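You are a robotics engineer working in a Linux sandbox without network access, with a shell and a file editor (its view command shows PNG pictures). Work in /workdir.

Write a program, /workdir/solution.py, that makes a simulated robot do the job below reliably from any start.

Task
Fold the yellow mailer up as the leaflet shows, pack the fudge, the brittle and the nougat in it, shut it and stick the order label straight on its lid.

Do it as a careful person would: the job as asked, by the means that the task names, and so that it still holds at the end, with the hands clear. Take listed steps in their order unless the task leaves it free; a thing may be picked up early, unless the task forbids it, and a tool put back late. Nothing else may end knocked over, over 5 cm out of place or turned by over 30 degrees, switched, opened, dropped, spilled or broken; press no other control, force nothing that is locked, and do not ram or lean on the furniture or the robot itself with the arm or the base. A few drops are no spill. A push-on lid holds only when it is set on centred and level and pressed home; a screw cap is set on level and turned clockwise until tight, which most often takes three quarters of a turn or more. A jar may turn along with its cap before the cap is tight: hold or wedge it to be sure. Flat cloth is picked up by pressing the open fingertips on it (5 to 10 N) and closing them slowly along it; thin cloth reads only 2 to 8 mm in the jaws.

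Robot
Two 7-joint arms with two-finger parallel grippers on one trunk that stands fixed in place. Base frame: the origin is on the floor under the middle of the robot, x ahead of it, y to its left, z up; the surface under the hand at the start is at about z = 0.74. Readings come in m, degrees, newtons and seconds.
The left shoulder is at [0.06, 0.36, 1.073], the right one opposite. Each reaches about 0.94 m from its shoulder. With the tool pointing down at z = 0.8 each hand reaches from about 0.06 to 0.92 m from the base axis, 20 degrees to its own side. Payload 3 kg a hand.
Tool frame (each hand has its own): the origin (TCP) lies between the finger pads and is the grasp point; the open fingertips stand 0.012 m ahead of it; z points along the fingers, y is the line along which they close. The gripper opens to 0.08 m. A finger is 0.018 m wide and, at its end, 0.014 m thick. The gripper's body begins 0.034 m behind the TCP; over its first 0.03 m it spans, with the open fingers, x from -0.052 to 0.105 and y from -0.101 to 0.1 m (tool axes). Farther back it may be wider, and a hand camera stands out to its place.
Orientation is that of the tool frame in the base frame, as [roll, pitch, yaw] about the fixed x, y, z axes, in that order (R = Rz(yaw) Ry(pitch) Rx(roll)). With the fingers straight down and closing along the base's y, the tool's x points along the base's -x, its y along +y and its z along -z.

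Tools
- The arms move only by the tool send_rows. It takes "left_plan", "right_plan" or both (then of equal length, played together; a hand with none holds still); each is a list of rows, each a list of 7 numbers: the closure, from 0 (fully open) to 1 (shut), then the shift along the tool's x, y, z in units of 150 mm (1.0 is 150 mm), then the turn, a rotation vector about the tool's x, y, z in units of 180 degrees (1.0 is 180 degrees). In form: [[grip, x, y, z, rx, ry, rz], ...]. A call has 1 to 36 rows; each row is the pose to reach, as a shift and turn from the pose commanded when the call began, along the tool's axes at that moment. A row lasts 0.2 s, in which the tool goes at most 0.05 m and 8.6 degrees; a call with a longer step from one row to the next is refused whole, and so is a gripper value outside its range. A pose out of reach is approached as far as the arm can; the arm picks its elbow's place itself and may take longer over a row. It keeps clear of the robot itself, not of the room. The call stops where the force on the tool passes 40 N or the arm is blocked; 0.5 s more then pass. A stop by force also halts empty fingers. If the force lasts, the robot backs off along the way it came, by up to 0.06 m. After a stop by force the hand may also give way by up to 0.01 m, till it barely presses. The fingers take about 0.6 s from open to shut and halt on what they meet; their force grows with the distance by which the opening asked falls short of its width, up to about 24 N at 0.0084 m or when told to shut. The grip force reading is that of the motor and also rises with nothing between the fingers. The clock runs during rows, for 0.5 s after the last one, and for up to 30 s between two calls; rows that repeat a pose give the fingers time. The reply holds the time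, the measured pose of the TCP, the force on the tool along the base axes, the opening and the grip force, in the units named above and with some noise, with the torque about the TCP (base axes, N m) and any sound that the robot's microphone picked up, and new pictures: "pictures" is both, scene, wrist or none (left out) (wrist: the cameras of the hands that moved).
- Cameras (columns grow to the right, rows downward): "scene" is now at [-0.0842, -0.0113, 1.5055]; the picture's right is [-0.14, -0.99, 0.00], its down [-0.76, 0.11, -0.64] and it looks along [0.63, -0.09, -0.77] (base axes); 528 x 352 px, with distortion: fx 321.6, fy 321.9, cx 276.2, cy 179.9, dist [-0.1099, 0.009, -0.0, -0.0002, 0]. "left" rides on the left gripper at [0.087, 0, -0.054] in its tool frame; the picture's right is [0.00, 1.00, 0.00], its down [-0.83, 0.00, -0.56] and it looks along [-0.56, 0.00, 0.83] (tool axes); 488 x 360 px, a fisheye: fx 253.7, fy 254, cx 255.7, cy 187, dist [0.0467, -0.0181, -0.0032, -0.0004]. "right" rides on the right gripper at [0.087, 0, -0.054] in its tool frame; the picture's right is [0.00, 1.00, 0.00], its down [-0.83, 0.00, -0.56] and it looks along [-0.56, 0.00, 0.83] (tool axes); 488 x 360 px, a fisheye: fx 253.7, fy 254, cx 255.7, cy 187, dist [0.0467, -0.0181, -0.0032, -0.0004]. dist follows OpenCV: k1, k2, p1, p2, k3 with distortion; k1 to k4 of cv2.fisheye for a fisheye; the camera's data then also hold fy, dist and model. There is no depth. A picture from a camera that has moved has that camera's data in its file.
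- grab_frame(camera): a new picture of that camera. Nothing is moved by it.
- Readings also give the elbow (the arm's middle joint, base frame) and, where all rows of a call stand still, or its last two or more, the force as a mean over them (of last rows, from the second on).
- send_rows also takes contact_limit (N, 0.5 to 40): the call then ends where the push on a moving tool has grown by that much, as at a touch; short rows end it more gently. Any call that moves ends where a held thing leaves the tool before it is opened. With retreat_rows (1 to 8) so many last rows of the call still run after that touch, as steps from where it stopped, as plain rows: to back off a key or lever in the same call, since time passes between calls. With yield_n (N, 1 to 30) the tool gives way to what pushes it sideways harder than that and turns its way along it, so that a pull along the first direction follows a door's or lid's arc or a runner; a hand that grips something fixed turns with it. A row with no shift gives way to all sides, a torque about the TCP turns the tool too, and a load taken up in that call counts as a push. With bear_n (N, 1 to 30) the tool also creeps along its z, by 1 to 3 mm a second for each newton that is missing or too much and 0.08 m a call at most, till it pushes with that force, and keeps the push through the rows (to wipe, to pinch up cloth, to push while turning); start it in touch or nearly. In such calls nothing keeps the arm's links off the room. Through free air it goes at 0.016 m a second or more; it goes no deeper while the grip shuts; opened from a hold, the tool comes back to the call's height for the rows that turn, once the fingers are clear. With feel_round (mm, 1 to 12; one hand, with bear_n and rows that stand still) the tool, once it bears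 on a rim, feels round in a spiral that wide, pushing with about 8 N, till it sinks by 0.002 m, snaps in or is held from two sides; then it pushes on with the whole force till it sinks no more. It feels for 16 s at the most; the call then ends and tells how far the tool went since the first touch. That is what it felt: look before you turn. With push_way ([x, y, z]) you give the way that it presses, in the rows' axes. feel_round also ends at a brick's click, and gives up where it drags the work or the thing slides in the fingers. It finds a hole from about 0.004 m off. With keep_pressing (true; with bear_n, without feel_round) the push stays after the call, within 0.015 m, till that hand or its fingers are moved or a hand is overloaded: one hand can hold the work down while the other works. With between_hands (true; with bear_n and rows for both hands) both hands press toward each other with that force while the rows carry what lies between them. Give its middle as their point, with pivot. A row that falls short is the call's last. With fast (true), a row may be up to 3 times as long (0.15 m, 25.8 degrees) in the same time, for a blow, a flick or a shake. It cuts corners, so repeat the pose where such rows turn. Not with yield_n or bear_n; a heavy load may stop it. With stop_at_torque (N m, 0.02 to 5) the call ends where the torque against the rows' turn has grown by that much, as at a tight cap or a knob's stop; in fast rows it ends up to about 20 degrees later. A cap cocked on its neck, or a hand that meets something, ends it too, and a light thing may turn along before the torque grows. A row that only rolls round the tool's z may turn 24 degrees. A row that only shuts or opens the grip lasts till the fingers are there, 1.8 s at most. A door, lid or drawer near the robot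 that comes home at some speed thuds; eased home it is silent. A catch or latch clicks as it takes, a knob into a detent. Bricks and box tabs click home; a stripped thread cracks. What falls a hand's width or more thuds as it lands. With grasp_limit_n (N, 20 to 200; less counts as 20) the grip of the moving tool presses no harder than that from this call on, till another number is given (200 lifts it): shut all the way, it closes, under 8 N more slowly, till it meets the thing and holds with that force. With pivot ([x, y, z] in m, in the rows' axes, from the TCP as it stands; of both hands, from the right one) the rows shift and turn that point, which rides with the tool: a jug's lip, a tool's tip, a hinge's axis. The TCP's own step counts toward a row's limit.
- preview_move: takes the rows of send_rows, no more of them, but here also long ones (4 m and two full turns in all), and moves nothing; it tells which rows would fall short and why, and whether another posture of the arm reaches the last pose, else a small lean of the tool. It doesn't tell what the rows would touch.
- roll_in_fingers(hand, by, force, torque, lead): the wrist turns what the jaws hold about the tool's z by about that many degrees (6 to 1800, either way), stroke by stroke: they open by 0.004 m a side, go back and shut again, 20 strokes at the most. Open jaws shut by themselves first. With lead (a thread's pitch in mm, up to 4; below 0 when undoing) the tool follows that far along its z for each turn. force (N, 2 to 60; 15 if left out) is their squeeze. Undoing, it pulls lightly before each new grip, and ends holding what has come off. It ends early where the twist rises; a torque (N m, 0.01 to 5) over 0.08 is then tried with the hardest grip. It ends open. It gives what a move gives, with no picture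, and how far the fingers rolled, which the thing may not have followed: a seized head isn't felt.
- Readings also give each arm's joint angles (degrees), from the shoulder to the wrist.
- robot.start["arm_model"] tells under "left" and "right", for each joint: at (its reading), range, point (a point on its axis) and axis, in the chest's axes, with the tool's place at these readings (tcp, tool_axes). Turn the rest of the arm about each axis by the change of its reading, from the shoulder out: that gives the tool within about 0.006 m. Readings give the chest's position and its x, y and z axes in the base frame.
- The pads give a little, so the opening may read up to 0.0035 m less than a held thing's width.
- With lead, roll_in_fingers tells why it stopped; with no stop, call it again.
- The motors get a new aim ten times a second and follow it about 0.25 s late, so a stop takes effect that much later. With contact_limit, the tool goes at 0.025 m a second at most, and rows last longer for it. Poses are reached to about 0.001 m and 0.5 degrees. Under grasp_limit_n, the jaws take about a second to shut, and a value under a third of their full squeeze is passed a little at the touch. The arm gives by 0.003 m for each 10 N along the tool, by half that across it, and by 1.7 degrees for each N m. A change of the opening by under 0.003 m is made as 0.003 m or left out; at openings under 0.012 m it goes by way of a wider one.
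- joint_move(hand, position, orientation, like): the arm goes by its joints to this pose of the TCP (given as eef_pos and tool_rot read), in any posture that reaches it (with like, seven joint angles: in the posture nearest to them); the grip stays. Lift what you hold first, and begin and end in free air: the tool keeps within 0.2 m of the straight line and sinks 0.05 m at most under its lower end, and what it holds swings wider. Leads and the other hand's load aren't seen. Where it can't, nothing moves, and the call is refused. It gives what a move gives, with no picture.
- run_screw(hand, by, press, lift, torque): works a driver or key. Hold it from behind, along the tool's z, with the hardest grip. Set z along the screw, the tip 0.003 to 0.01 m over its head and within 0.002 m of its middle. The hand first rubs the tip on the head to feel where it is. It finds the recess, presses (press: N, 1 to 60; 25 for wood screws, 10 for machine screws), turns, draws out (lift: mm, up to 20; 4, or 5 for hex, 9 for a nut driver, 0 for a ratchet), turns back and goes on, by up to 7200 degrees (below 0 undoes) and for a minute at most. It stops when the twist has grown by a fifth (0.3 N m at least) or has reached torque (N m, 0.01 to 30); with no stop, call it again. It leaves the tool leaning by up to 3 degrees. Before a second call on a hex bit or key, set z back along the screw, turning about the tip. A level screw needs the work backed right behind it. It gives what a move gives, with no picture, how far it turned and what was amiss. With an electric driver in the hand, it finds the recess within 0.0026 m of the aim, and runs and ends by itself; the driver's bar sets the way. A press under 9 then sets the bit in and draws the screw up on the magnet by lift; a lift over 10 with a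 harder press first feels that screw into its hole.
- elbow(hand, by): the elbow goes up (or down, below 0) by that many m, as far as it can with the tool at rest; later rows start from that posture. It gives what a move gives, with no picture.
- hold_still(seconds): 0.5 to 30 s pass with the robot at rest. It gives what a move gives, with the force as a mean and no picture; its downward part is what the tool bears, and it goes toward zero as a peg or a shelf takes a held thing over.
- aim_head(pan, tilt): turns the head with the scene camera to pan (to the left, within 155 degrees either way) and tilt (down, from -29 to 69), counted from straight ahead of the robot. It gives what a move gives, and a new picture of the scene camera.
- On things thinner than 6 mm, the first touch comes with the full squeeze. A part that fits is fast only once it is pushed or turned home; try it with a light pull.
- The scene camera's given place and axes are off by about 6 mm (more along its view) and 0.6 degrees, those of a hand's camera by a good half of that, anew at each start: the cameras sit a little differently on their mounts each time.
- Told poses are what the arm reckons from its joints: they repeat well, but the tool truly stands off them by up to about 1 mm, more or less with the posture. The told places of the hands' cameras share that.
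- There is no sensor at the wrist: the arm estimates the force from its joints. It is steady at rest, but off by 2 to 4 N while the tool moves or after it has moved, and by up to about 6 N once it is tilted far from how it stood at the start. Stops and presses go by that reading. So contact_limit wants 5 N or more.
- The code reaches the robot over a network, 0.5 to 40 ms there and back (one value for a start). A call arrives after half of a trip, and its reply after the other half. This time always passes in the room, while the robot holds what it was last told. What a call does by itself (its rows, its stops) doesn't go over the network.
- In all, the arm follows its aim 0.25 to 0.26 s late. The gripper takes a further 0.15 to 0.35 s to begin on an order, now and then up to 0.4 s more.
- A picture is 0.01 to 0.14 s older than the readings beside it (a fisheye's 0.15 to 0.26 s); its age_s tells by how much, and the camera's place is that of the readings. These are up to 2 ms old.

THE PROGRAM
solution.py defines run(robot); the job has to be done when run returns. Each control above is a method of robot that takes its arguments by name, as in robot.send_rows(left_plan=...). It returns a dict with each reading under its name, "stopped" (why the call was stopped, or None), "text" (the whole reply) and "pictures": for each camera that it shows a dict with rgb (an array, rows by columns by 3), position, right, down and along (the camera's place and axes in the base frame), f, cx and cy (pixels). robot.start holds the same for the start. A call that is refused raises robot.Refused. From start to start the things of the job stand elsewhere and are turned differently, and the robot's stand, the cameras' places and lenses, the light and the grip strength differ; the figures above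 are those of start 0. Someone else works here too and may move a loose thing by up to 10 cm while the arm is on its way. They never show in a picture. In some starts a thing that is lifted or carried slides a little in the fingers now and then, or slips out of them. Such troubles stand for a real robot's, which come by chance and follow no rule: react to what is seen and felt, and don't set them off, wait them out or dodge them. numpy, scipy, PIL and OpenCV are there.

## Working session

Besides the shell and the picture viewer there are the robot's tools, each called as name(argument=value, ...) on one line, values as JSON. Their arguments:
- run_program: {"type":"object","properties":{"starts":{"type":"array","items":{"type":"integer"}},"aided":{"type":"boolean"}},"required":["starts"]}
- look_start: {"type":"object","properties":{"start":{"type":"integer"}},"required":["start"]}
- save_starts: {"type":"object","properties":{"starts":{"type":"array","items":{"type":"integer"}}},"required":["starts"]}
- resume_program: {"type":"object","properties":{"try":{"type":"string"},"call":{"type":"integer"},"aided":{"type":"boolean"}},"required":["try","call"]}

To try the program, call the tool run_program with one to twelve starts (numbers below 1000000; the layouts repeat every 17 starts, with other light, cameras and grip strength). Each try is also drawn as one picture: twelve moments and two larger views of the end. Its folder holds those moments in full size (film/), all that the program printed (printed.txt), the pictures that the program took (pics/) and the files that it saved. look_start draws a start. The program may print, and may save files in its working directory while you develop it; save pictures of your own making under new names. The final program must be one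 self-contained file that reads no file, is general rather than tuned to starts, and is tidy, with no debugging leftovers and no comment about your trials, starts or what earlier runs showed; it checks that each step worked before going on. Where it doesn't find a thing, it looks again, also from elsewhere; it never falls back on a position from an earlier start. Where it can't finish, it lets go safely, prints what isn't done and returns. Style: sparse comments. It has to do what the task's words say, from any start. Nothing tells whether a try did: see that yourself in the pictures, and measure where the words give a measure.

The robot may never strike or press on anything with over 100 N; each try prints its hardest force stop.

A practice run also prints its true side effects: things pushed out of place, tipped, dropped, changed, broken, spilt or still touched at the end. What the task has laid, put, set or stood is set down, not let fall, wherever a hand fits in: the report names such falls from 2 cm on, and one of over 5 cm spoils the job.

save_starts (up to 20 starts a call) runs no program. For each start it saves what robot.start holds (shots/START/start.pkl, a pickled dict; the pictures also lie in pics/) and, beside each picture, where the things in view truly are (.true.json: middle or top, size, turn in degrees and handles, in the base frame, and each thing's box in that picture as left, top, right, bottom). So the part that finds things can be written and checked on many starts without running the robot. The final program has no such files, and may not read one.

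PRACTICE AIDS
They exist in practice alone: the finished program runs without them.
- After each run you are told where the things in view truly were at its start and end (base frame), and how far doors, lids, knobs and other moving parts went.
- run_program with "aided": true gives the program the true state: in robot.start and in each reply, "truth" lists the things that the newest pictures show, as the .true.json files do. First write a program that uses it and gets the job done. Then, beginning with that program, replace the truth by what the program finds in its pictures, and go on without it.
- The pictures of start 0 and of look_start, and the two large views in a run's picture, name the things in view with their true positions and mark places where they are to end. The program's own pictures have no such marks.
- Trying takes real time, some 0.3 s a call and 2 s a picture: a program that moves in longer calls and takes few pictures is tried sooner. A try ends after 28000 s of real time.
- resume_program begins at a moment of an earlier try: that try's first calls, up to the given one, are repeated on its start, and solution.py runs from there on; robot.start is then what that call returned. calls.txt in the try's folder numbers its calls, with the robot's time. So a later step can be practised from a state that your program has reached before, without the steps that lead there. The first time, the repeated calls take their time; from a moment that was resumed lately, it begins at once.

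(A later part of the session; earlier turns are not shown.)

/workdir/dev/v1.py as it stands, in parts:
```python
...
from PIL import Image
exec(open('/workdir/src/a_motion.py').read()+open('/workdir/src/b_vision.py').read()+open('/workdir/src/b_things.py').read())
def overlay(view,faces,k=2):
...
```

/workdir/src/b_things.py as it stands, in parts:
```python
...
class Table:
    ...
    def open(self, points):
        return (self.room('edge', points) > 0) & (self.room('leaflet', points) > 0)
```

```bash
cd /workdir; cat src/d_lid.py src/e_plan.py src/f_job.py
```

```text
def on_lid(lid, s, n=0):
    """(v, h) of the point s along the lid and n off its inner face; lid is 0 when upright and 90 when shut."""
    return np.array([58.9 - s * sin(lid) - n * cos(lid), 60.9 + s * cos(lid) - n * sin(lid)])


def on_flap(lid, flap, r, n=0):
    return on_lid(lid, 114.3 + r * cos(flap) - n * sin(flap), r * sin(flap) + n * cos(flap))


def side_grip(B, side, h=36, gap=0, back=0):
    return B.half(side).pose((95, -33 - back, h), -90, (0, -14), gap)


def pinch_side(a, B, side):
    a.go(HAND[side], side_grip(B, side, 100, 50, 20), side_grip(B, side, 36, 50))
    a.go(HAND[side], side_grip(B, side, 36, 22), *[side_grip(B, side)] * 3)
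    a.holds(HAND[side], 6, 14)
    a.go(HAND[side], side_grip(B, side, 33), step=2)


def flap_grip(B, side, lid, flap, gap=0, r=30):
    return B.half(side).pose((50, *on_flap(lid, flap, r)), 0, (0, -lid - flap), gap)


def pinch_flap(a, B, side, lid, flap):
    a.go(HAND[side], flap_grip(B, side, lid, flap, 76, 75), flap_grip(B, side, lid, flap, 76))
    a.go(HAND[side], flap_grip(B, side, lid, flap, 20), *[flap_grip(B, side, lid, flap)] * 3); rep(a, 'pinched')
    a.holds(HAND[side], 1.2, 5)


def lean_lid(a, B, side, lid=5, by=27):
    """Sets the lid back, so that its wing is out of the rising side strip's way."""
    pinch_flap(a, B, side, lid, 0)
    a.go(HAND[side], *[flap_grip(B, side, lid - (lid + by) * t, 8 * t) for t in np.linspace(0, 1, 8)]); rep(a, 'leaned')
    a.wait(2)
    a.go(HAND[side], *[flap_grip(B, side, -8, 0, gap) for gap in (0, 50, 50, 50)], flap_grip(B, side, -8, 0, 50, 75))


def bend_flap(a, B, side, lid=0, flap=0):
    pinch_flap(a, B, side, lid, flap)
    a.go(HAND[side], *[flap_grip(B, side, lid - (lid + 35) * t, flap + (112 - flap) * t) for t in np.linspace(0, 1, 14)]); rep(a, 'bent')
    a.wait(3)
    a.go(HAND[side], flap_grip(B, side, -28, 90), *[flap_grip(B, side, -18, 66, gap) for gap in (0, 44, 44, 44)],
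         flap_grip(B, side, -18, 66, 44, 85))


def turn_wing(a, B, side, lid=0, start=0):
    S, hand = B.half(side), HAND[side]

    def at(t, gap=0, out=0):
        r = 27 + out
        return S.pose((87 + r * cos(t), *on_lid(lid * (1 - t / 100), 78 + out, r * sin(t))), -t, (38 * cos(t), -38 * sin(t)), gap)
    a.go(hand, at(start, 70, 70), at(start, 70), at(start, 20), *[at(start)] * 3); rep(a, 'pinched')
    a.holds(hand, 1.2, 5)
    a.go(hand, *map(at, arc(start, 100, 6))); rep(a, 'turned')
    a.wait(3)
    a.go(hand, *map(at, arc(92, 58, 9)), *[at(58, 40)] * 3, at(58, 40, 45))


def squeeze_wing(a, B, side):
    S, hand = B.half(side), HAND[side]

    def at(u, n, gap):
        return S.pose((u, *on_lid(0, 58, n)), 0, (64, 0), gap, at=(0, -gap / 2))
    a.go(hand, at(170, 15, 56).but((0, 0, 50)), at(125, 15, 56)); rep(a, 'beside')
    a.go(hand, at(78, 17, 56), step=8)
    a.go(hand, *[at(78, np.interp(gap, (25, 56), (22, 17)), gap) for gap in (45, 35, 25, 25, 25)], at(59, 22, 25), step=8)
    a.go(hand, *[at(59, 15.6, 17)] * 4); rep(a, 'squeezed')
    a.wait(3)
    a.go(hand, *[at(59, 20, 44)] * 3, at(125, 20, 44), at(190, 20, 44).but((0, 0, 60)))


def press_lid(a, B, side, start=72):
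    def at(lid):
        return B.half(side).pose((20, *on_lid(lid, 88, -1.4)), 0, (0, -5), 70, at=(0, 35))
    a.go(HAND[side], *map(at, arc(start, 88, 3))); rep(a, 'l88')
    a.go(HAND[side], at(90).but((0, 0, -6)), step=1.5); rep(a, 'home')
    a.wait(3)
    a.go(HAND[side], at(90).but((0, 0, 8)), step=3)
    a.go(HAND[side], at(90).but((0, 0, 80)))


def shut_lid(a, B, side, start=-14):
    """Spans lid and flap like a tent, which steers the flap in behind the front wall."""
    S, hand = B.half(side), HAND[side]

    def tent(lid, s, front, back):
        return S.pose((20, *on_lid(lid, s, (front - back) / 2)), 0, (0, -lid), front + back)

    def span(lid, flap=112, s=88):
        back, front = on_lid(lid, s, -1.4), on_flap(lid, flap, 30, -1.4)
        return S.pose((20, *(back + front) / 2), 0, (0, -heading(back - front)), np.linalg.norm(back - front))

    def leave(lid, lean, gap):
        return S.pose((20, *on_lid(lid, 88, -1.4)), 0, (0, -lean), gap, at=(0, gap / 2))
    a.go(hand, tent(start, 175, 24, 40), tent(start, 145, 24, 40))
    a.go(hand, tent(start, 108, 24, 40), tent(-8, 106, 26, 25), tent(-5, 105, 27, 12), *[span(-2, 110, 104)] * 3,
         span(-1, 111, 96), span(0), step=6); rep(a, 'span')
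    release(a, HAND[-side])
    a.go(HAND[-side], side_grip(B, -side, 150, 40, 40).but(S.R @ (-130, 0, 0)))
    a.go(hand, *map(span, arc(3, 70, 3))); rep(a, 'l70')
    a.go(hand, leave(70, 20, 46), leave(71, 10, 56), *[leave(72, 5, 70)] * 2); rep(a, 'open')
    press_lid(a, B, side)


def label_grip(F, v, h, gap, lean=54, u=0):
    """The lower finger's tip, with the jaws closing over the label's end."""
    return F.pose((u, v, h), 0, (0, -lean), gap, at=(0, -gap / 2))


def peel(a, F, hand):
    a.go(hand, label_grip(F, -79, 140, 30), label_grip(F, -69, 66, 30))
    a.go(hand, label_grip(F, -37, 66, 30), step=8)
    a.go(hand, *[label_grip(F, -28 - 0.3 * gap, 82 - 0.53 * gap, gap) for gap in (22, 14, 7, 0, 0, 0)]); rep(a, 'pinched')
    a.go(hand, label_grip(F, -25, 90, 0), label_grip(F, -14, 115, 0), step=4)
    a.go(hand, label_grip(F, -14, 150, 0), step=6)


def lay_label(a, L, hand):
    """Sets the label's free end on the lid, lays it down and draws the lower finger out from under it."""
    a.go(hand, label_grip(L, -10, 150, 0), label_grip(L, -10, 112, 0))
    a.go(hand, *[label_grip(L, v, h, 0) for v, h in ((-10.5, 103), (-17, 92), (-21.5, 82), (-24, 74))], step=2.5)
    a.wait(2)
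    a.go(hand, *[label_grip(L, -24, 74, gap) for gap in (4, 8, 12, 16, 20, 20, 20)])
    a.go(hand, label_grip(L, -55, 74, 20), step=2.5)
    a.go(hand, label_grip(L, -70, 130, 20))


def smooth_label(a, L, hand):
    a.go(hand, L.pose((0, 26, 120), 0, gap=0))
    for v, u in ((26, 0), (26, 18), (26, -18), (0, -18), (0, 0), (0, 18), (-26, 18), (-26, 0), (-26, -18)):
        a.go(hand, L.pose((u, v, 66), 0, gap=0), step=12)
        a.go(hand, *[L.pose((u, v, h), 0, gap=0) for h in (57, 57, 57, 66)], step=3); rep(a, 'dab')
    a.go(hand, L.pose((0, 0, 120), 0, gap=0))


def sweet_grip(F, az, h, gap):
    return Pose(F.o + (0, 0, TIP + h), az, gap=gap)


def pick(a, F, hand, az, width):
    gap = min(width + 22, 80)
    a.go(hand, sweet_grip(F, az, 100, gap), sweet_grip(F, az, 26, gap))
    a.go(hand, sweet_grip(F, az, 7, gap), step=5, contact_limit=10)
    a.go(hand, *[sweet_grip(F, az, 7, width - 10)] * 4); rep(a, 'gripped')
    a.holds(hand, width - 6, width + 3)
    a.go(hand, sweet_grip(F, az, 30, width - 10), step=12)


def set_down(a, F, hand, az, width):
    a.go(hand, sweet_grip(F, az, 16, width - 10))
    a.go(hand, sweet_grip(F, az, 7.5, width - 10), step=3)
    a.go(hand, *[sweet_grip(F, az, 7.5, min(width + 18, 80))] * 4, sweet_grip(F, az, 60, None))


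def put_in(a, B, hand, u):
    """Lowers a sweet into its place in the mailer: beside a wall, or with u = 0 between the other two."""
    lean, h = -6 * np.sign(u), 21.5 if u == 0 else 13

    def at(h, gap, shift=0):
        return B.pose((u + shift, -2, h), -90, (lean, 0), gap)
    a.go(hand, at(78, 30), at(35, 30))
    a.holds(hand, 34, 43)
    a.go(hand, at(h, 30), step=4); rep(a, 'in')
    a.go(hand, *[at(h, 47, -3 * np.sign(u))] * 4, at(100, 47, -3 * np.sign(u)))


HAND_SHAPE = np.array([(x, y, z) for z, xs, ys in ((-34, (-15, 15), (-100, -50, 0, 50, 100)), (-75, (-31, 31), (-100, 0, 100)),
                                                   (-45, (-52,), (-18, 18)), (-35, (70, 105), (-20, 20)), (-75, (105,), (0,)),
                                                   (-140, (-45, 45), (-45, 45)), (-220, (-50, 50), (-50, 50)))
                       for x in xs for y in ys])


def hand_points(pose):
    tips = [(x, y * (pose.gap / 2 + 14), TIP) for x in (-9, 9) for y in (-1, 1)]
    return np.vstack([HAND_SHAPE, tips]) @ pose.R.T + pose.p


def excess(x, limit, scale):
    return np.square(np.maximum(x - limit, 0) / scale)


class Sweep:
    """The room and the reach that the gestures play(arms, frame) need, together with the mailer in the given states."""

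    def __init__(self, play, *states):
        rehearsal = Rehearsal()
        play(rehearsal, ROOM)
        steps = rehearsal.steps
        poses = {hand: list({id(s[hand]): s[hand] for s in steps if hand in s}.values()) for hand in rehearsal.aim}
        card = [p for folds in states for p, _, _ in Mailer(ROOM, folds).faces()]
        points = np.vstack([hand_points(pose) for way in poses.values() for pose in way] + card) - ROOM.o
        points = points[np.argsort(points[:, 2])]
        self.points = points[np.unique(np.round(points[:, :2] / 15), axis=0, return_index=True)[1]]
        self.flat = self.points[self.points[:, 2] < 8]
        self.poses = {hand: self.pack(way[::len(way) // 60 + 1]) for hand, way in poses.items()}
        pairs = [s for s in steps if len(s) == 2]
        self.pairs = {hand: self.pack([s[hand] for s in pairs[::len(pairs) // 12 + 1]]) for hand in HANDS} if pairs else None

    @staticmethod
    def pack(poses):
        up = np.array([-pose.R[:, 2] for pose in poses])
        return np.array([pose.p - ROOM.o for pose in poses]) + 207 * up, up, np.array([pose.az for pose in poses])

    def clearance(self, table, origins, yaw):
        points = self.points @ spin(yaw).T
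        low, tall = points[points[:, 2] < FEEDER + 8], points[points[:, 2] < 275]
        tall = tall - 0.3 * tall[:, 2:] * (1, 0, 0)
        return np.minimum(table.room('feeder', origins[:, None] + low).min(1, initial=999),
                          table.room('leaflet', origins[:, None] + tall).min(1, initial=999))

    def strain(self, origins, yaw):
        cost, arms = 0, []
        for hand, (wrist, up, az) in self.poses.items():
            wrist, up = origins[:, None] + wrist @ spin(yaw).T, up @ spin(yaw).T
            out = wrist - SHOULDER[hand]
            along = (out * up).sum(2)
            stretch = np.hypot(along, np.sqrt((out * out).sum(2) - along ** 2) - 88)
            cost += (excess(stretch, 670, 10) + excess(-stretch, -270, 30) + excess(-wrist[..., 0], -270, 20) +
                     excess(abs(wrist_turn(hand, wrist, az + yaw)), 140, 6)).max(1)
            if self.pairs:
                wrist = origins[:, None] + self.pairs[hand][0] @ spin(yaw).T
                back = (SHOULDER[hand] - wrist) * (1, 1, 0)
                back = back / np.linalg.norm(back, axis=2, keepdims=True) + (0, 0, 0.5)
                arms.append((wrist, wrist[:, :, None] + back[:, :, None] * np.array([100, 180, 260, 340])[:, None]))
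        for (wrist, _), (_, forearm) in zip(arms, arms[::-1]):
            cost += excess(-np.linalg.norm(wrist[:, :, None] - forearm, axis=3).min((1, 2)), -220, 20)
        return cost

    def cost(self, table, origins, yaw):
        overhang = -table.room('edge', origins[:, None] + self.flat @ spin(yaw).T).min(1, initial=999)
        return (self.strain(origins, yaw) + excess(-self.clearance(table, origins, yaw), -35, 8) + excess(overhang, 0, 40) +
                excess(-table.room('edge', origins), -110, 15))

    def cost_at(self, table, frame):
        return float(self.cost(table, frame.o[None], frame.yaw)[0])

    def low_points(self, frame):
        return frame.world(self.points[self.points[:, 2] < 35])


def plan_drag(table, box, goal):
    """The cheapest way to drag the mailer by its front wall to where goal(origins, yaw) is low: hand, side, frames."""
    pivot = np.array([0, 0 if box.folds['back'] > 60 else 40, 0])
    start = box.frame.world(pivot)
    x, y = (np.arange(start[i] - (start[i] - low) // 15 * 15, high, 15) for i, low, high in ((0, 330, 780), (1, -300, 300)))
    yaws = -90 + wrap(box.frame.yaw + 90) + np.arange(-240, 241, 6)
    yaws = yaws[abs(yaws + 90) < 186]
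    places = spots(ROOM, x, y).reshape(-1, 3)
    shape = len(yaws), len(x), len(y)
    first = tuple(np.argmin(abs(axis - value)) for axis, value in ((wrap(yaws - box.frame.yaw), 0), (x, start[0]), (y, start[1])))

    def survey(cost):
        return np.array([cost(places - spin(yaw) @ pivot, yaw) for yaw in yaws]).reshape(shape)
    ends, best = survey(goal), (np.inf,)
    moves = np.indices((3, 3, 3)).reshape(3, -1).T - 1
    lengths = 0.06 * np.linalg.norm(moves * (1.5, 1, 1), axis=1)
    for side in (1, -1):
        for hand in HANDS:
            held = Sweep(lambda a, B: a.go(hand, clamp(B, side)), box.folds)
            toll = 0.2 * survey(lambda origins, yaw: held.cost(table, origins, yaw))
            total = np.full(shape, 1e6)
            total[first] = 5 * toll[first]
            for _ in range(70):
                total = np.minimum(total, ndimage.grey_erosion(total, structure=-lengths.reshape(3, 3, 3), mode='nearest') + toll)
            way = [np.array(np.unravel_index((total + ends).argmin(), shape))]
            price = (total + ends).min()
            while price < best[0] and tuple(way[-1]) != first:
                near = np.clip(way[-1] + moves, 0, np.array(shape) - 1)
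                way.append(near[np.argmin(total[tuple(near.T)] + lengths + 1e3 * (near == way[-1]).all(1))])
            if price < best[0]:
                way = np.array([(x[i], y[j], yaws[k]) for k, i, j in way[::-1]])
                way[1:-1] = (way[:-2] + way[1:-1] + way[2:]) / 3
                best = price, hand, side, [Frame(np.array([*p, TABLE]) - spin(yaw) @ pivot, yaw) for *p, yaw in way]
    return best[1:]


HIGH = TABLE + 260
ASIDE = {hand: Pose((400, -480 * SIDE[hand], 1030), 180, gap=80) for hand in HANDS}
WALLS = {'front': 90, 'back': 90}
BOX = {name: 90 for name in list(PANELS)[1:] if name not in ('lid', 'flap', ('wing', 1), ('wing', -1))}


def span(name, low, high):
    return [{name: t} for t in arc(low, high, 7)]


def apart(A, B):
    return np.linalg.norm(A.o - B.o) + 2.5 * abs(wrap(A.yaw - B.yaw))


class Cell:
    """The arms and cameras, and what they have found out about the table."""

    def __init__(self, robot):
        self.robot, self.arms = robot, Arms(robot)
        self.mounts = {camera: np.zeros(7) for camera in ('scene', *HANDS)}
        self.box = self.table = self.label = self.holder = None
        self.sweets = {}

    def views(self, *cameras):
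        self.arms.wait(0.5)
        return [View(self.robot.grab_frame(camera=camera)['pictures'][camera], self.mounts[camera]) for camera in cameras]

    def station(self, hand):
        x, y, _ = self.box.frame.o if self.box else (500, 0, 0)
        return Pose((np.clip(x, 430, 590), y - 175 * SIDE[hand], HIGH), -90 * SIDE[hand], gap=80)

    def travel(self, targets, direct=False):
        """Takes hands up over everything, turns them where they have room, and brings them down on their targets."""
        a, ways = self.arms, {}
        for hand, target in targets.items():
            now = a.aim[hand]
            if np.linalg.norm(a.measured(hand).p - now.p) > 2:
                now = a.aim[hand] = a.measured(hand).but(gap=now.gap)
            if np.linalg.norm(now.p - target.p) < 40 and np.trace(now.R.T @ target.R) > 2.9:
                ways[hand] = [now] * 3 + [target]
                continue
            turn_at = target if direct or abs(wrap(target.az - now.az)) < 30 else self.station(hand)
            ways[hand] = [Pose((*p[:2], max(p[2], HIGH)), az, gap=gap) for p, az, gap in (
                (now.p, now.az, now.gap), (turn_at.p, target.az, target.gap), (target.p, target.az, target.gap))] + [target]
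        for leg, options in ((slice(0, 1), {}), (slice(1, 3), dict(step=90, swing=20, fast=True)), (slice(3, 4), {})):
            moving = {hand: way[leg] for hand, way in ways.items()
                      if any(np.linalg.norm(q.p - a.aim[hand].p) + abs(wrap(q.az - a.aim[hand].az)) > 0.1 for q in way[leg])}
            if moving:
                a.play(moving, **options)

    def withdraw(self):
        """Lets go of whatever the fingers hold and draws both hands back along their own axes."""
        a, self.holder = self.arms, None
        for hand in HANDS:
            for _ in range(3):
                try:
                    pose = a.aim[hand]
                    if pose.p[2] < HIGH - 10:
                        pose = pose.but((0, 0, 3), gap=np.clip(a.gap(hand) + 10, 22, 80))
                        a.go(hand, *[pose] * 4, pose.but(-50 * pose.R[:, 2]), pose.but((0, 0, 60) - 70 * pose.R[:, 2]), step=12)
                    break
                except Blocked:
                    continue

    def let_go(self):
        if self.holder:
            hand, self.holder = self.holder, None
            release(self.arms, hand)

    def watch(self, *guesses):
        self.travel({hand: self.station(hand) for hand in HANDS if hand != self.holder})
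        self.look(*guesses)

    def look(self, *guesses, cameras=('scene', *HANDS)):
        """Finds the mailer anew. Each guess lists the states that some of its creases may be in."""
        views = self.views(*cameras)
        box, share = track(views, self.box, guesses)
        box, share = seen(self, views, guesses, box, share)
        if share < 0.5:
            raise Blocked('the mailer is not in sight')
        self.box = box

    def perform(self, gesture, *arguments):
        """Brings the hands to where a gesture begins, makes sure that the mailer is still there, and plays it."""
        for _ in range(4):
            B, rehearsal = self.box.frame, Rehearsal({self.holder: self.arms.aim[self.holder]} if self.holder else {})
            gesture(rehearsal, B, *arguments)
            firsts = {hand: next(step[hand] for step in rehearsal.steps if hand in step) for hand in rehearsal.aim if hand != self.holder}
            self.travel({**{hand: self.station(hand) for hand in HANDS if hand != self.holder and self.arms.aim[hand].p[2] < HIGH - 5}, **firsts})
            if not self.holder:
                self.look(cameras=('scene', *firsts))
            if apart(B, self.box.frame) > 40:
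                raise Blocked('the mailer has been moved')
            if apart(B, self.box.frame) < 10:
                rep(self.arms, '== ' + gesture.__name__ + str(arguments))
                return gesture(self.arms, self.box.frame, *arguments)
        raise Blocked('the mailer does not lie still')

    def survey(self):
        """Finds the flat mailer, calibrates the cameras on it and maps the table."""
        for pan in (None, 0, 20, -20):
            self.travel(ASIDE, direct=True)
            if pan is not None:
                self.robot.aim_head(pan=pan, tilt=52)
            scene, = views = self.views('scene')
            self.box = find_blank(scene)
            if not self.box:
                continue
            x, y, _ = self.box.frame.world((0, 48, 0))
            for dx, dy, z, az, lean in ((-100, 150, 980, 170, 0), (0, 140, 1010, 0, -25), (0, 150, 960, 90, 0)):
                self.arms.play({hand: [Pose((np.clip(x, 480, 560) + dx, y - dy * SIDE[hand], z), -az * SIDE[hand], (lean, 0))]
                                for hand in HANDS}, step=90, swing=20, fast=True)
                views += self.views(*HANDS)
            self.box, share = calibrate(views, self.box)
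            self.table = Table(scene, self.box)
            self.label = find_label(scene, self.table.open)
            surveyed(self, views, share)
            if share > 0.85 and self.label:
                self.table.add_feeder(self.label)
                self.note_sweets([scene])
                return
        raise Failed('the mailer and the label feeder were not both found')

    def outside(self, points):
        u, v, _ = np.moveaxis(self.box.frame.local(points), -1, 0)
        return self.table.open(points) & ((abs(u) > 100) | (abs(v) > 62))

    def note_sweets(self, views, names=SWEETS):
        for name in names:
            for view in views:
                found = find_sweet(view, name, self.outside)
                if found:
                    self.sweets[name] = found
                    break
```

```bash
cd /workdir; cat dev/dbg.py dev/x7.py dev/p1.py lg lf; ls runs | tail -5; ls runs/*052* | head -30
```

```text
import pickle, time, traceback
LOG=[]; KNOWN={}; DATA=[]; T0=time.time(); TRUST=True
def log(*a):
    LOG.append(' '.join(str(x) for x in a)); open('log.txt','w').write('\n'.join(LOG)+'\n')
def short(n): return ''.join(w[0] for w in n[14:].split())
KEY={'front':'fw','back':'bw','lid':'l','flap':'tf'}
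for s_,n_ in ((1,'r'),(-1,'l')): KEY.update({(k_,s_):n_+v_ for k_,v_ in (('front ear','fe'),('back ear','be'),('wing','lw'),('outer','ow'),('top','wt'),('inner','iw'))})
def note(r):
    for t in r.get('truth') or []: KNOWN[t['name']]=t
def angs(r): return {short(t['name']):t['now'] for t in r.get('truth') or [] if 'now' in t}
def frame_of(t): return Frame((t['centre'][0]*1000,t['centre'][1]*1000,740),t['yaw'])
def fmt(v): return '['+','.join('%.0f'%x if abs(x)>=9.5 else '%.1f'%x for x in v)+']'
def rep(a,tag):
    if not isinstance(a,Arms): return
    r=a.reply; note(r); t=KNOWN.get('yellow mailer'); s=''; F=frame_of(t) if t else ROOM
    for h in HANDS:
        p=F.local(a.measured(h).p)
        if p[2]<240: s+=f" {h[0].upper()}{fmt(p)} F{fmt(np.array(r[h+'_contact_force'])@F.R)} g{a.gap(h):.1f}"
    extra=[l[:200] for l in r['text'].split('\n') if 'as far as' in l or 'heard' in l]
    log(tag,r['time_s'],' '.join(f'{k}={v:.0f}' for k,v in angs(r).items() if abs(v)>2.4 and abs(v-90)>2.4),f"<{F.o[0]:.0f},{F.o[1]:.0f} y{F.yaw:.0f} t{t['tilt']}>" if t else '',s,*extra)
class Spy:
    def __init__(s,robot): s.r=robot; s.start=robot.start; s.Refused=robot.Refused; s.fresh={}; s.n=0; note(robot.start)
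    def __getattr__(s,name):
        def call(**k):
            r=getattr(s.r,name)(**k); note(r); s.n+=1
            if name!='grab_frame': s.fresh={}
            s.fresh.update(angs(r)); return r
        return call
def keep(c,kind,views,**more):
    DATA.append(dict(kind=kind,views=[(v.picture,v.mount.copy()) for v in views],known=dict(KNOWN),fresh=dict(c.robot.fresh),t=c.arms.reply['time_s'],**more))
    pickle.dump(DATA[-1],open('look%03d.pkl'%len(DATA),'wb'))
def miss(f,name,span=360):
    return fmt([*frame_of(KNOWN[name]).local(f.o)[:2],wrap(f.yaw-KNOWN[name]['yaw'],span)]) if f and name in KNOWN else (f and fmt([*f.o[:2],f.yaw]))
def seen(c,views,guesses,box,share):
    keep(c,'look',views,guesses=guesses,prior=(c.box.frame.o,c.box.frame.yaw,c.box.folds)); A=c.robot.fresh
    names={n for g in guesses for n in g[0]}|{n for n in KEY if abs(A.get(KEY[n],box.folds[n])-box.folds[n])>5}
    log(f'look#{len(DATA)} call {c.robot.n} t={c.arms.reply["time_s"]} rt={time.time()-T0:.0f} share={share:.2f}',miss(box.frame,'yellow mailer'),*[f"{KEY[n]}={box.folds[n]:.0f}/{A.get(KEY[n],np.nan):.0f}" for n in KEY if n in names])
    if TRUST or not A: return box,share
    F=frame_of(KNOWN['yellow mailer'])
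    return box.but(F if apart(F,box.frame)>6 else None,{n:A[KEY[n]] for n in KEY if abs(A.get(KEY[n],box.folds[n])-box.folds[n])>5}),1
def surveyed(c,views,share):
    keep(c,'survey',views); log('survey',c.arms.reply['time_s'],round(share,2),miss(c.box.frame,'yellow mailer'),miss(c.label,'order label'))
def preview(a,hand,*way):
    path=a.interpolate({hand:way},60,20)[hand]
    t=a.robot.preview_move(**{hand+'_plan':a.rows(hand,path[:36])})['text']; return f'{len(path)} '+t[:260].replace('\n',' ')
def run(robot):
    c=Cell(Spy(robot)); a=c.arms
    try:
        c.survey(); log([miss(c.sweets.get(n),n,180) for n in SWEETS])
        pickle.dump(dict(maps=c.table.maps,box=(c.box.frame.o,c.box.frame.yaw),label=(c.label.o,c.label.yaw),sweets={k:(f.o,f.yaw) for k,f in c.sweets.items()}),open('cell.pkl','wb'))
        F=c.label; c.travel({'right':F.pose((0,-20,130),-90,gap=80)}); c.views('right')
        for lean in (54,45,35):
            log(lean,preview(a,'right',F.pose((0,-79,200),0,gap=30),label_grip(F,-79,140,30,lean),label_grip(F,-69,66,30,lean),label_grip(F,-37,66,30,lean)))
    except Exception: log(traceback.format_exc())
import v1, json, pickle, glob, time
from v3 import *
def rep(*a): pass
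exec(''.join(open('/workdir/src/'+f).read() for f in ('c_fold.py','d_lid.py','e_plan.py')))
np.set_printoptions(suppress=True,precision=0,linewidth=200)
def layouts():
    for n,s,K in starts():
        if n>16: break
        for f in glob.glob(f'/workdir/shots/{n}/pics/*.true.json'):
            t=json.load(open(f)); K.update({x['name']:x for x in (t if isinstance(t,list) else t['things'])})
        S=View(s['pictures']['scene'],np.zeros(7)); b=Mailer(frame(K['yellow mailer'])); calibrate([S],find_blank(S)); T=Table(S,b); T.add_feeder(frame(K['order label']))
        u,v,_=frame(K['leaflet']).local(spots(ROOM,T.x,T.y)).transpose(2,0,1); T.maps['leaflet']=T.distance((abs(u)<213)&(v>-100))
        edge=T.x[np.argmax(T.maps['edge'][:,180]>0)]; T.maps['edge']=np.minimum(T.maps['edge'].max(1,keepdims=True)*0+(T.x-edge)[:,None],T.maps['edge'].max(0)[None])
        yield n,b,T,K,edge
FLAT={}; FRONT={'front':90}; BOTH={'front':90,'back':90}
def front_sweep(hand): return Sweep(lambda a,B:(crack_front(a,B,hand),raise_front(a,B,hand)),FLAT)
if __name__=='__main__':
    SW={h:front_sweep(h) for h in HANDS}
    for n,b,T,K,edge in layouts():
        o=b.frame.o[None]; y=b.frame.yaw
        hand={h:Sweep(lambda a,B:(crack_front(a,B,h),raise_front(a,B,h))) for h in HANDS}
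        print(n,b.frame.o[:2],round(y),'edge',edge,'tip room',T.room('edge',b.frame.world((-25,-124,0))),'leaflet',np.array(K['leaflet']['centre'][:2])*1000,K['leaflet']['yaw'],*[f"{h}: strain {s.strain(o,y)[0]:.1f} clear {s.clearance(T,o,y)[0]:.0f};" for h,s in hand.items()])
#!/bin/bash
# lg START [p]: log of the latest run on that start (p: with hand positions)
d=$(ls -d /workdir/runs/*_start$1 | tail -1); echo $d
if [ "$2" = p ]; then cut -c1-230 $d/log.txt; else sed -E 's/ g[0-9.]+\/[0-9]+//g; s/ ([LR])\[[^]]*\] F/ \1/g' $d/log.txt | cut -c1-200; fi
#!/bin/bash
./lg $1 $2 | sed -E 's/ (low|lwt|liw|row|rwt|riw|rlw|llw|tf)=-?[0-2]\.[0-9]//g; s/ \[[-0-9,]+ y[-0-9.]+ t0\]//; s/ (lfe|rfe|lbe|rbe|low|row|lwt|rwt|liw|riw|fw)=(8[89]|9[01])//g; s/ +/ /g' | cut -c1-${W:-150}
053_start16
053_start3
053_start5
053_start6
053_start8
runs/052_start0:
calls.txt
data.pkl
film
film.png
log.txt
pics
printed.txt
solution.py

runs/052_start11:
calls.txt
data.pkl
film
film.png
log.txt
pics
printed.txt
solution.py

runs/052_start13:
calls.txt
data.pkl
film
film.png
log.txt
pics
printed.txt
solution.py
```

```bash
cd /workdir; git init -q . 2>/dev/null; mv src/b_things.py src/b_vthings.py; sed -i 's/b_things/b_vthings/g' dev/v*.py
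cat > mk <<'E'
#!/bin/bash
cd /workdir; cat src/a_motion.py src/b_vision.py src/b_vthings.py src/[c-z]_*.py dev/dbg.py "$@" > solution.py
python -c "exec(open('solution.py').read())" && python -m pyflakes solution.py 2>/dev/null | grep -i undefined; true
E
rm -rf .git; ./mk dev/x7.py; python -c "import pyflakes" ; echo ok
```

```text
okTraceback (most recent call last):
  File "<string>", line 1, in <module>
    import pyflakes
ModuleNotFoundError: No module named 'pyflakes'
```

run_program(starts=[1], aided=true)

```text
start 1: the program ran to its end; ended at 22 s after 24 calls; force stops 0; side effects: none; picture: runs/054_start1/film.png
truly, at the start (base frame, m): yellow mailer middle [0.448, 0.045, 0.741], turned -98.0 degrees; fudge middle [0.524, 0.357, 0.748], turned -118.0 degrees; yellow mailer inside top [0.452, 0.044, 0.743], turned -98.0 degrees; brittle middle [0.658, 0.246, 0.748], turned -119.0 degrees; nougat middle [0.367, 0.327, 0.748], turned 128.0 degrees; order label middle [0.411, -0.335, 0.815], turned -90.0 degrees; yellow mailer left inner wall middle [0.474, 0.236, 0.741], turned to 0.0 degrees (shut 90.0, open 0.0); yellow mailer left wall top middle [0.47, 0.204, 0.741], turned to 0.0 degrees (shut 90.0, open 0.0); yellow mailer left outer wall middle [0.466, 0.172, 0.741], turned to -0.0 degrees (shut 90.0, open 0.0); yellow mailer left back ear middle [0.551, 0.153, 0.741], turned to 0.0 degrees (shut 90.0, open 0.0); yellow mailer right lid wing middle [0.609, -0.087, 0.741], turned to 0.0 degrees (shut 90.0, open 0.0); yellow mailer right back ear middle [0.519, -0.087, 0.741], turned to 0.0 degrees (shut 90.0, open 0.0); yellow mailer left front ear middle [0.378, 0.176, 0.741], turned to -0.0 degrees (shut 90.0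, open 0.0); yellow mailer lid middle [0.622, 0.021, 0.741], turned to -0.0 degrees (shut 90.0, open 0.0); yellow mailer left lid wing middle [0.638, 0.129, 0.741], turned to 0.0 degrees (shut 90.0, open 0.0); yellow mailer tuck flap middle [0.705, 0.01, 0.741], turned to -0.0 degrees (shut 90.0, open 0.0)
truly, at the end (base frame, m): yellow mailer middle [0.448, 0.045, 0.741], turned -98.0 degrees; fudge middle [0.524, 0.357, 0.748], turned -118.0 degrees; yellow mailer inside top [0.452, 0.044, 0.743], turned -98.0 degrees; brittle middle [0.658, 0.246, 0.748], turned -119.0 degrees; nougat middle [0.367, 0.327, 0.748], turned 128.0 degrees; order label middle [0.411, -0.335, 0.815], turned -90.0 degrees; label feeder middle [0.454, -0.335, 0.777], turned -90.0 degrees; yellow mailer left outer wall middle [0.466, 0.172, 0.741], turned to -0.0 degrees (shut 90.0, open 0.0); yellow mailer left wall top middle [0.47, 0.204, 0.741], turned to 0.0 degrees (shut 90.0, open 0.0); yellow mailer left back ear middle [0.551, 0.153, 0.741], turned to 0.0 degrees (shut 90.0, open 0.0); yellow mailer left inner wall middle [0.474, 0.236, 0.741], turned to 0.0 degrees (shut 90.0, open 0.0); yellow mailer right inner wall middle [0.423, -0.147, 0.741], turned to 0.0 degrees (shut 90.0, open 0.0); yellow mailer left front ear middle [0.378, 0.176, 0.741], turned to -0.0 degrees (shut 90.0, open 0.0); yellow mailer left lid wing middle [0.638, 0.129, 0.741], turned to 0.0 degrees (shut 90.0, open 0.0); yellow mailer right wall top middle [0.427, -0.115, 0.741], turned to 0.0 degrees (shut 90.0, open 0.0); yellow mailer back wall middle [0.536, 0.033, 0.741], turned to -0.0 degrees (shut 90.0, open 0.0)
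truly, parts that move: yellow mailer left inner wall turns from 90 (shut) to 0 (open) degrees: 0 at the start, 0 to 0 on the way, 0 at the end; yellow mailer left wall top turns from 90 (shut) to 0 (open) degrees: 0 at the start, 0 to 0 on the way, 0 at the end; yellow mailer left outer wall turns from 90 (shut) to 0 (open) degrees: -0 at the start, -0 to -0 on the way, -0 at the end; yellow mailer left back ear turns from 90 (shut) to 0 (open) degrees: 0 at the start, 0 to 0 on the way, 0 at the end; yellow mailer right lid wing turns from 90 (shut) to 0 (open) degrees: 0 at the start, 0 to 0 on the way, 0 at the end; yellow mailer right back ear turns from 90 (shut) to 0 (open) degrees: 0 at the start, 0 to 0 on the way, 0 at the end; yellow mailer left front ear turns from 90 (shut) to 0 (open) degrees: -0 at the start, -0 to -0 on the way, -0 at the end; yellow mailer lid turns from 90 (shut) to 0 (open) degrees: -0 at the start, -0 to -0 on the way, -0 at the end
```

```bash
cd /workdir; ./lg 1 p
```

```text
/workdir/runs/054_start1
survey 13.1 1.0 [-0.7,0.6,0.2] [-1.0,-1.0,5.0]
['[6.2,1.1,-2.0]', '[6.0,-4.7,-1.0]', '[-1.7,2.6,2.0]']
54 11 right hand would fall short: row 6, 7, 8, 9, 10, 11 (row 6: joint 4 at its end (1 is at the shoulder); short by 0.014 m and 15.0 degrees; no clear posture reaches the last pose from here; it does with the tool turned by [-7.
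45 11 right hand would fall short: row 6, 7, 8, 9, 10, 11 (row 6: the arm would meet the robot's body; short by 0.013 m and 11.0 degrees; no clear posture reaches the last pose from here; it does with the tool turned by [-7.0, -11
35 10 right hand would fall short: row 6, 7, 8, 9, 10 (row 6: the arm would meet the robot's body; short by 0.021 m and 14.0 degrees; another posture of the arm reaches the last pose)
```

View /workdir/runs/054_start1/film.png

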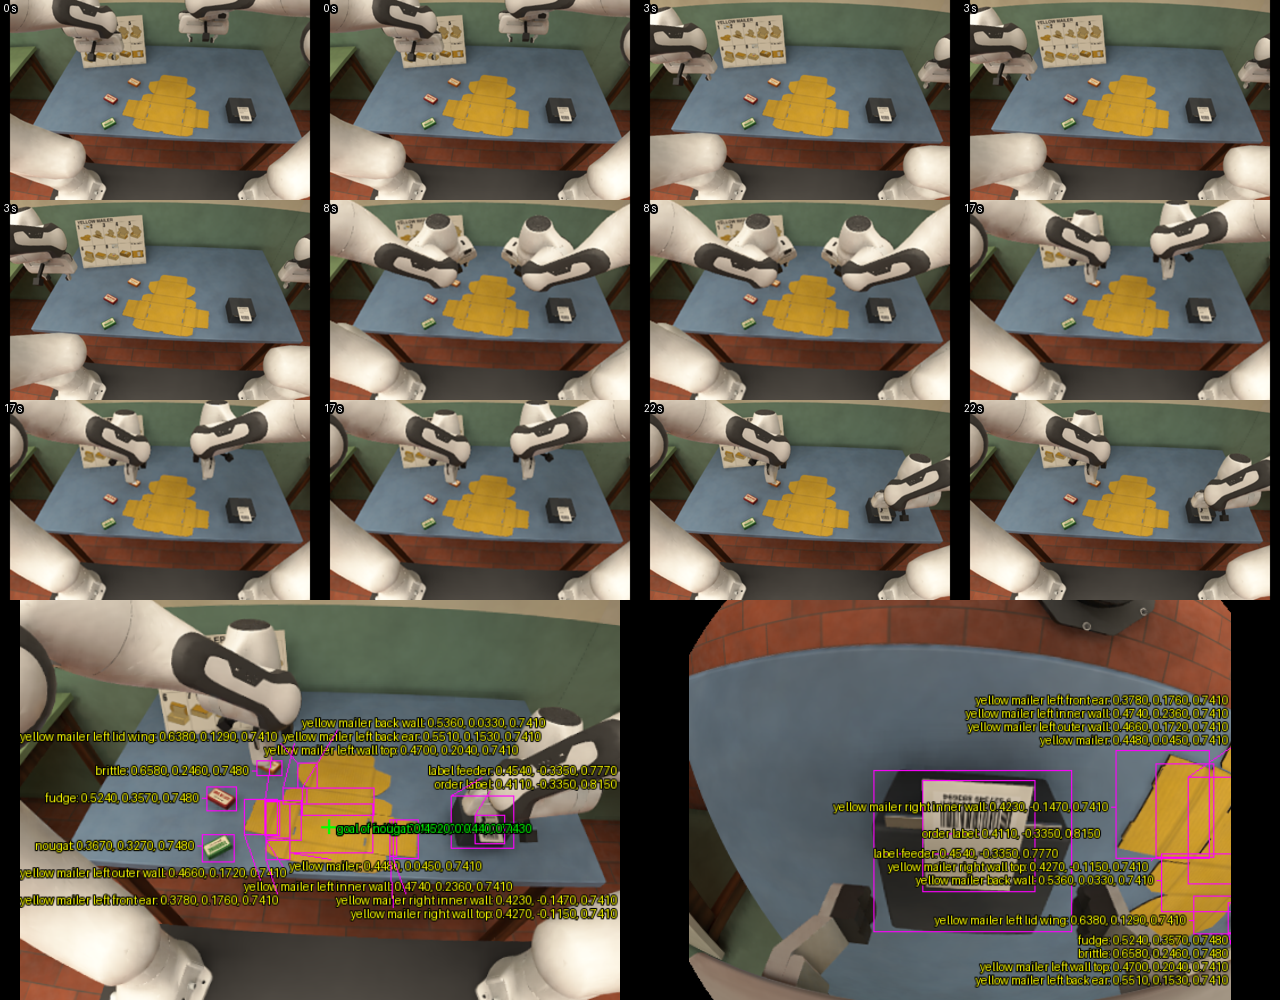

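```bash
cd /workdir; ls -d runs/04[5-9]* runs/05[01]*; cat runs/051_start9/log.txt | cut -c1-200 | tail -30; cat dev/x6.py; tail -3 runs/050_start9/calls.txt | cut -c1-150; wc -l runs/05[01]_start9/calls.txt; ls runs/051_start9/pics | tail -30
```

```text
runs/045_start9
runs/046_start9
runs/047_start9
runs/048_start9
runs/049_start9
runs/050_start9
runs/051_start9
touch [24. 11. 86.] {'yaw': -90.0, 'tilt': 38, 'foot_top_z': [0.801, 0.851]} [0.1 1.9 0.6] 0.4  None [ 23.9 -20.2 109.7] 91.2 [618.   0. 740.]
mid [24.  5. 76.] {'yaw': -90.0, 'tilt': 19, 'foot_top_z': [0.801, 0.83]} [-1.1  2.9  1.6] 0.4  None [ 24.6 -31.3  89.5] 91.1 [618.   0. 740.]
low [24.  3. 71.] {'yaw': -90.0, 'tilt': 7, 'foot_top_z': [0.801, 0.822]} [-0.5  1.2  1.1] 0.4  None [ 24.1 -34.2  80.7] 91.1 [617.   0. 740.]
open [24.  3. 73.] {'yaw': -90.0, 'tilt': 2, 'foot_top_z': [0.801, 0.824]} [-1.8  0.9 -0.1] 20.400000000000002  None [ 24.2 -28.4  89. ] 91.1 [615.   0. 740.]
back [25. -1. 70.] {'yaw': -90.0, 'tilt': 14, 'foot_top_z': [0.801, 0.819]} [-1.   3.1  0.7] 20.400000000000002  None [ 24.4 -37.6  89.3] 91.1 [615.  -1. 740.]
back2 [25. -2. 60.] {'yaw': -90.0, 'tilt': 2, 'foot_top_z': [0.798, 0.802]} [0.  1.7 0.1] 20.400000000000002  None [ 23.8 -58.5  89.1] 91.1 [615.  -1. 740.]
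up [25. -2. 60.] {'yaw': -90.0, 'tilt': 2, 'foot_top_z': [0.798, 0.802]} [-1.9  1.3  1.5] 20.400000000000002  None [ 23.9 -74.1 125.3] 91.1 [615.  -1. 740.]
press [25. -2. 60.] {'yaw': -90.0, 'tilt': 2, 'foot_top_z': [0.798, 0.802]} [ 3.1 -2.1  9.4] 0.0  None [23.9 25.1 73.7] 91.4 [615.  -1. 740.]
press2 [25. -2. 60.] {'yaw': -90.0, 'tilt': 2, 'foot_top_z': [0.798, 0.802]} [ 1.6 -1.8  3.5] 0.0  None [ 23.7 -25.1  71.8] 91.5 [615.  -1. 740.]
end [25. -2. 60.] {'yaw': -90.0, 'tilt': 2, 'foot_top_z': [0.798, 0.802]} [1.3 0.1 0.2] 0.0  None [ 24.4 -24.5 142.3] 91.5 [615.  -1. 740.]
import pickle, time
def run(robot):
    a = Arms(robot); B = true_box(a.reply); out = []; t0 = time.time()
    def snap(tag, *cams):
        a.wait(0.5)
        for c in cams:
            r = robot.grab_frame(camera=c); note(r); out.append((tag, c, r['pictures'][c], {h: (a.measured(h).p, a.measured(h).R) for h in HANDS}, dict(KNOWN)))
        log(tag, a.reply['time_s'], round(time.time() - t0), a.reply['stopped'], *[np.round(a.measured(h).p - a.aim[h].p, 1) for h in HANDS])
    up = lambda h: a.aim[h].but(p=(*a.aim[h].p[:2], max(a.aim[h].p[2], 1030)))
    a.play({'left': [up('left'), Pose((400, 480, 1030), 180, gap=80)], 'right': [up('right'), Pose((400, -480, 1030), 180, gap=80)]}); snap('clear', 'scene', 'left', 'right')
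    c = B.world((0, 48, 0)); x, y = min(c[0], 560), c[1]
    a.play({'left': [Pose((x - 100, y + 150, 980), 170)], 'right': [Pose((x - 100, y - 150, 980), -170)]}); snap('near', 'left', 'right')
    a.play({'left': [Pose((x, y + 130, 950), 90)], 'right': [Pose((x, y - 130, 950), -90)]}); snap('side', 'left', 'right')
    a.play({'left': [Pose((x, y + 140, 1010), 0, (-25, 0))], 'right': [Pose((x, y - 140, 1010), 0, (-25, 0))]}); snap('far', 'left', 'right')
    t = KNOWN['order label']; F = Frame((t['centre'][0] * 1000, t['centre'][1] * 1000, 740), t['yaw'])
    for n, name in enumerate(('fudge', 'brittle', 'nougat')):
        t = KNOWN[name]; p = np.array(t['centre'][:2]) * 1000; az = 150 + wrap(t['yaw'] - 150, 180)
        a.play({'left': [Pose((*p, 860), az, gap=70)], 'right': [[F.pose((0, -30, 200), -90), F.pose((0, -20, 130), -90), F.pose((0, -70, 130), 0, (0, -54), 30)][n]]}); snap(name, 'left', 'right')
    pickle.dump(out, open('data.pkl', 'wb'))
229 555.0 s hold_still
230 555.0 s grab_frame
231 555.0 s grab_frame
  231 runs/050_start9/calls.txt
  256 runs/051_start9/calls.txt
  487 total
281_scene.json
281_scene.png
285_left.json
285_left.png
287_left.json
287_left.png
290_left.json
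290_left.png
292_left.json
292_left.png
294_left.json
294_left.png
296_left.json
296_left.png
298_left.json
298_left.png
301_left.json
301_left.png
304_left.json
304_left.png
306_left.json
306_left.png
```

```bash
cd /workdir; cat runs/051_start9/calls.txt | tail -28 | cut -c1-60 | tr '\n' ';'; python - <<'E'
from PIL import Image
import glob
fs=sorted(glob.glob('/workdir/runs/051_start9/pics/*_left.png'))[-14:][:6]; print(fs)
W=Image.new('RGB',(488*3,720))
for i,f in enumerate(fs): W.paste(Image.open(f),(i%3*488,i//3*360))
W.save('/workdir/v/a.png')
E
```

```text
229 555.0 s hold_still;230 555.0 s grab_frame;231 555.0 s grab_frame;232 556.7 s send_rows;233 557.5 s send_rows;234 558.8 s send_rows;235 558.8 s grab_frame;236 561.1 s send_rows;237 561.1 s grab_frame;238 562.7 s send_rows;239 565.2 s hold_still;240 565.2 s grab_frame;241 567.1 s send_rows;242 567.1 s grab_frame;243 568.6 s send_rows;244 568.6 s grab_frame;245 570.5 s send_rows;246 570.5 s grab_frame;247 571.4 s send_rows;248 571.4 s grab_frame;249 573.5 s send_rows;250 574.8 s send_rows;251 574.8 s grab_frame;252 576.1 s send_rows;253 577.5 s send_rows;254 577.5 s grab_frame;255 578.4 s send_rows;256 578.4 s grab_frame;['/workdir/runs/051_start9/pics/285_left.png', '/workdir/runs/051_start9/pics/287_left.png', '/workdir/runs/051_start9/pics/290_left.png', '/workdir/runs/051_start9/pics/292_left.png', '/workdir/runs/051_start9/pics/294_left.png', '/workdir/runs/051_start9/pics/296_left.png']
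```

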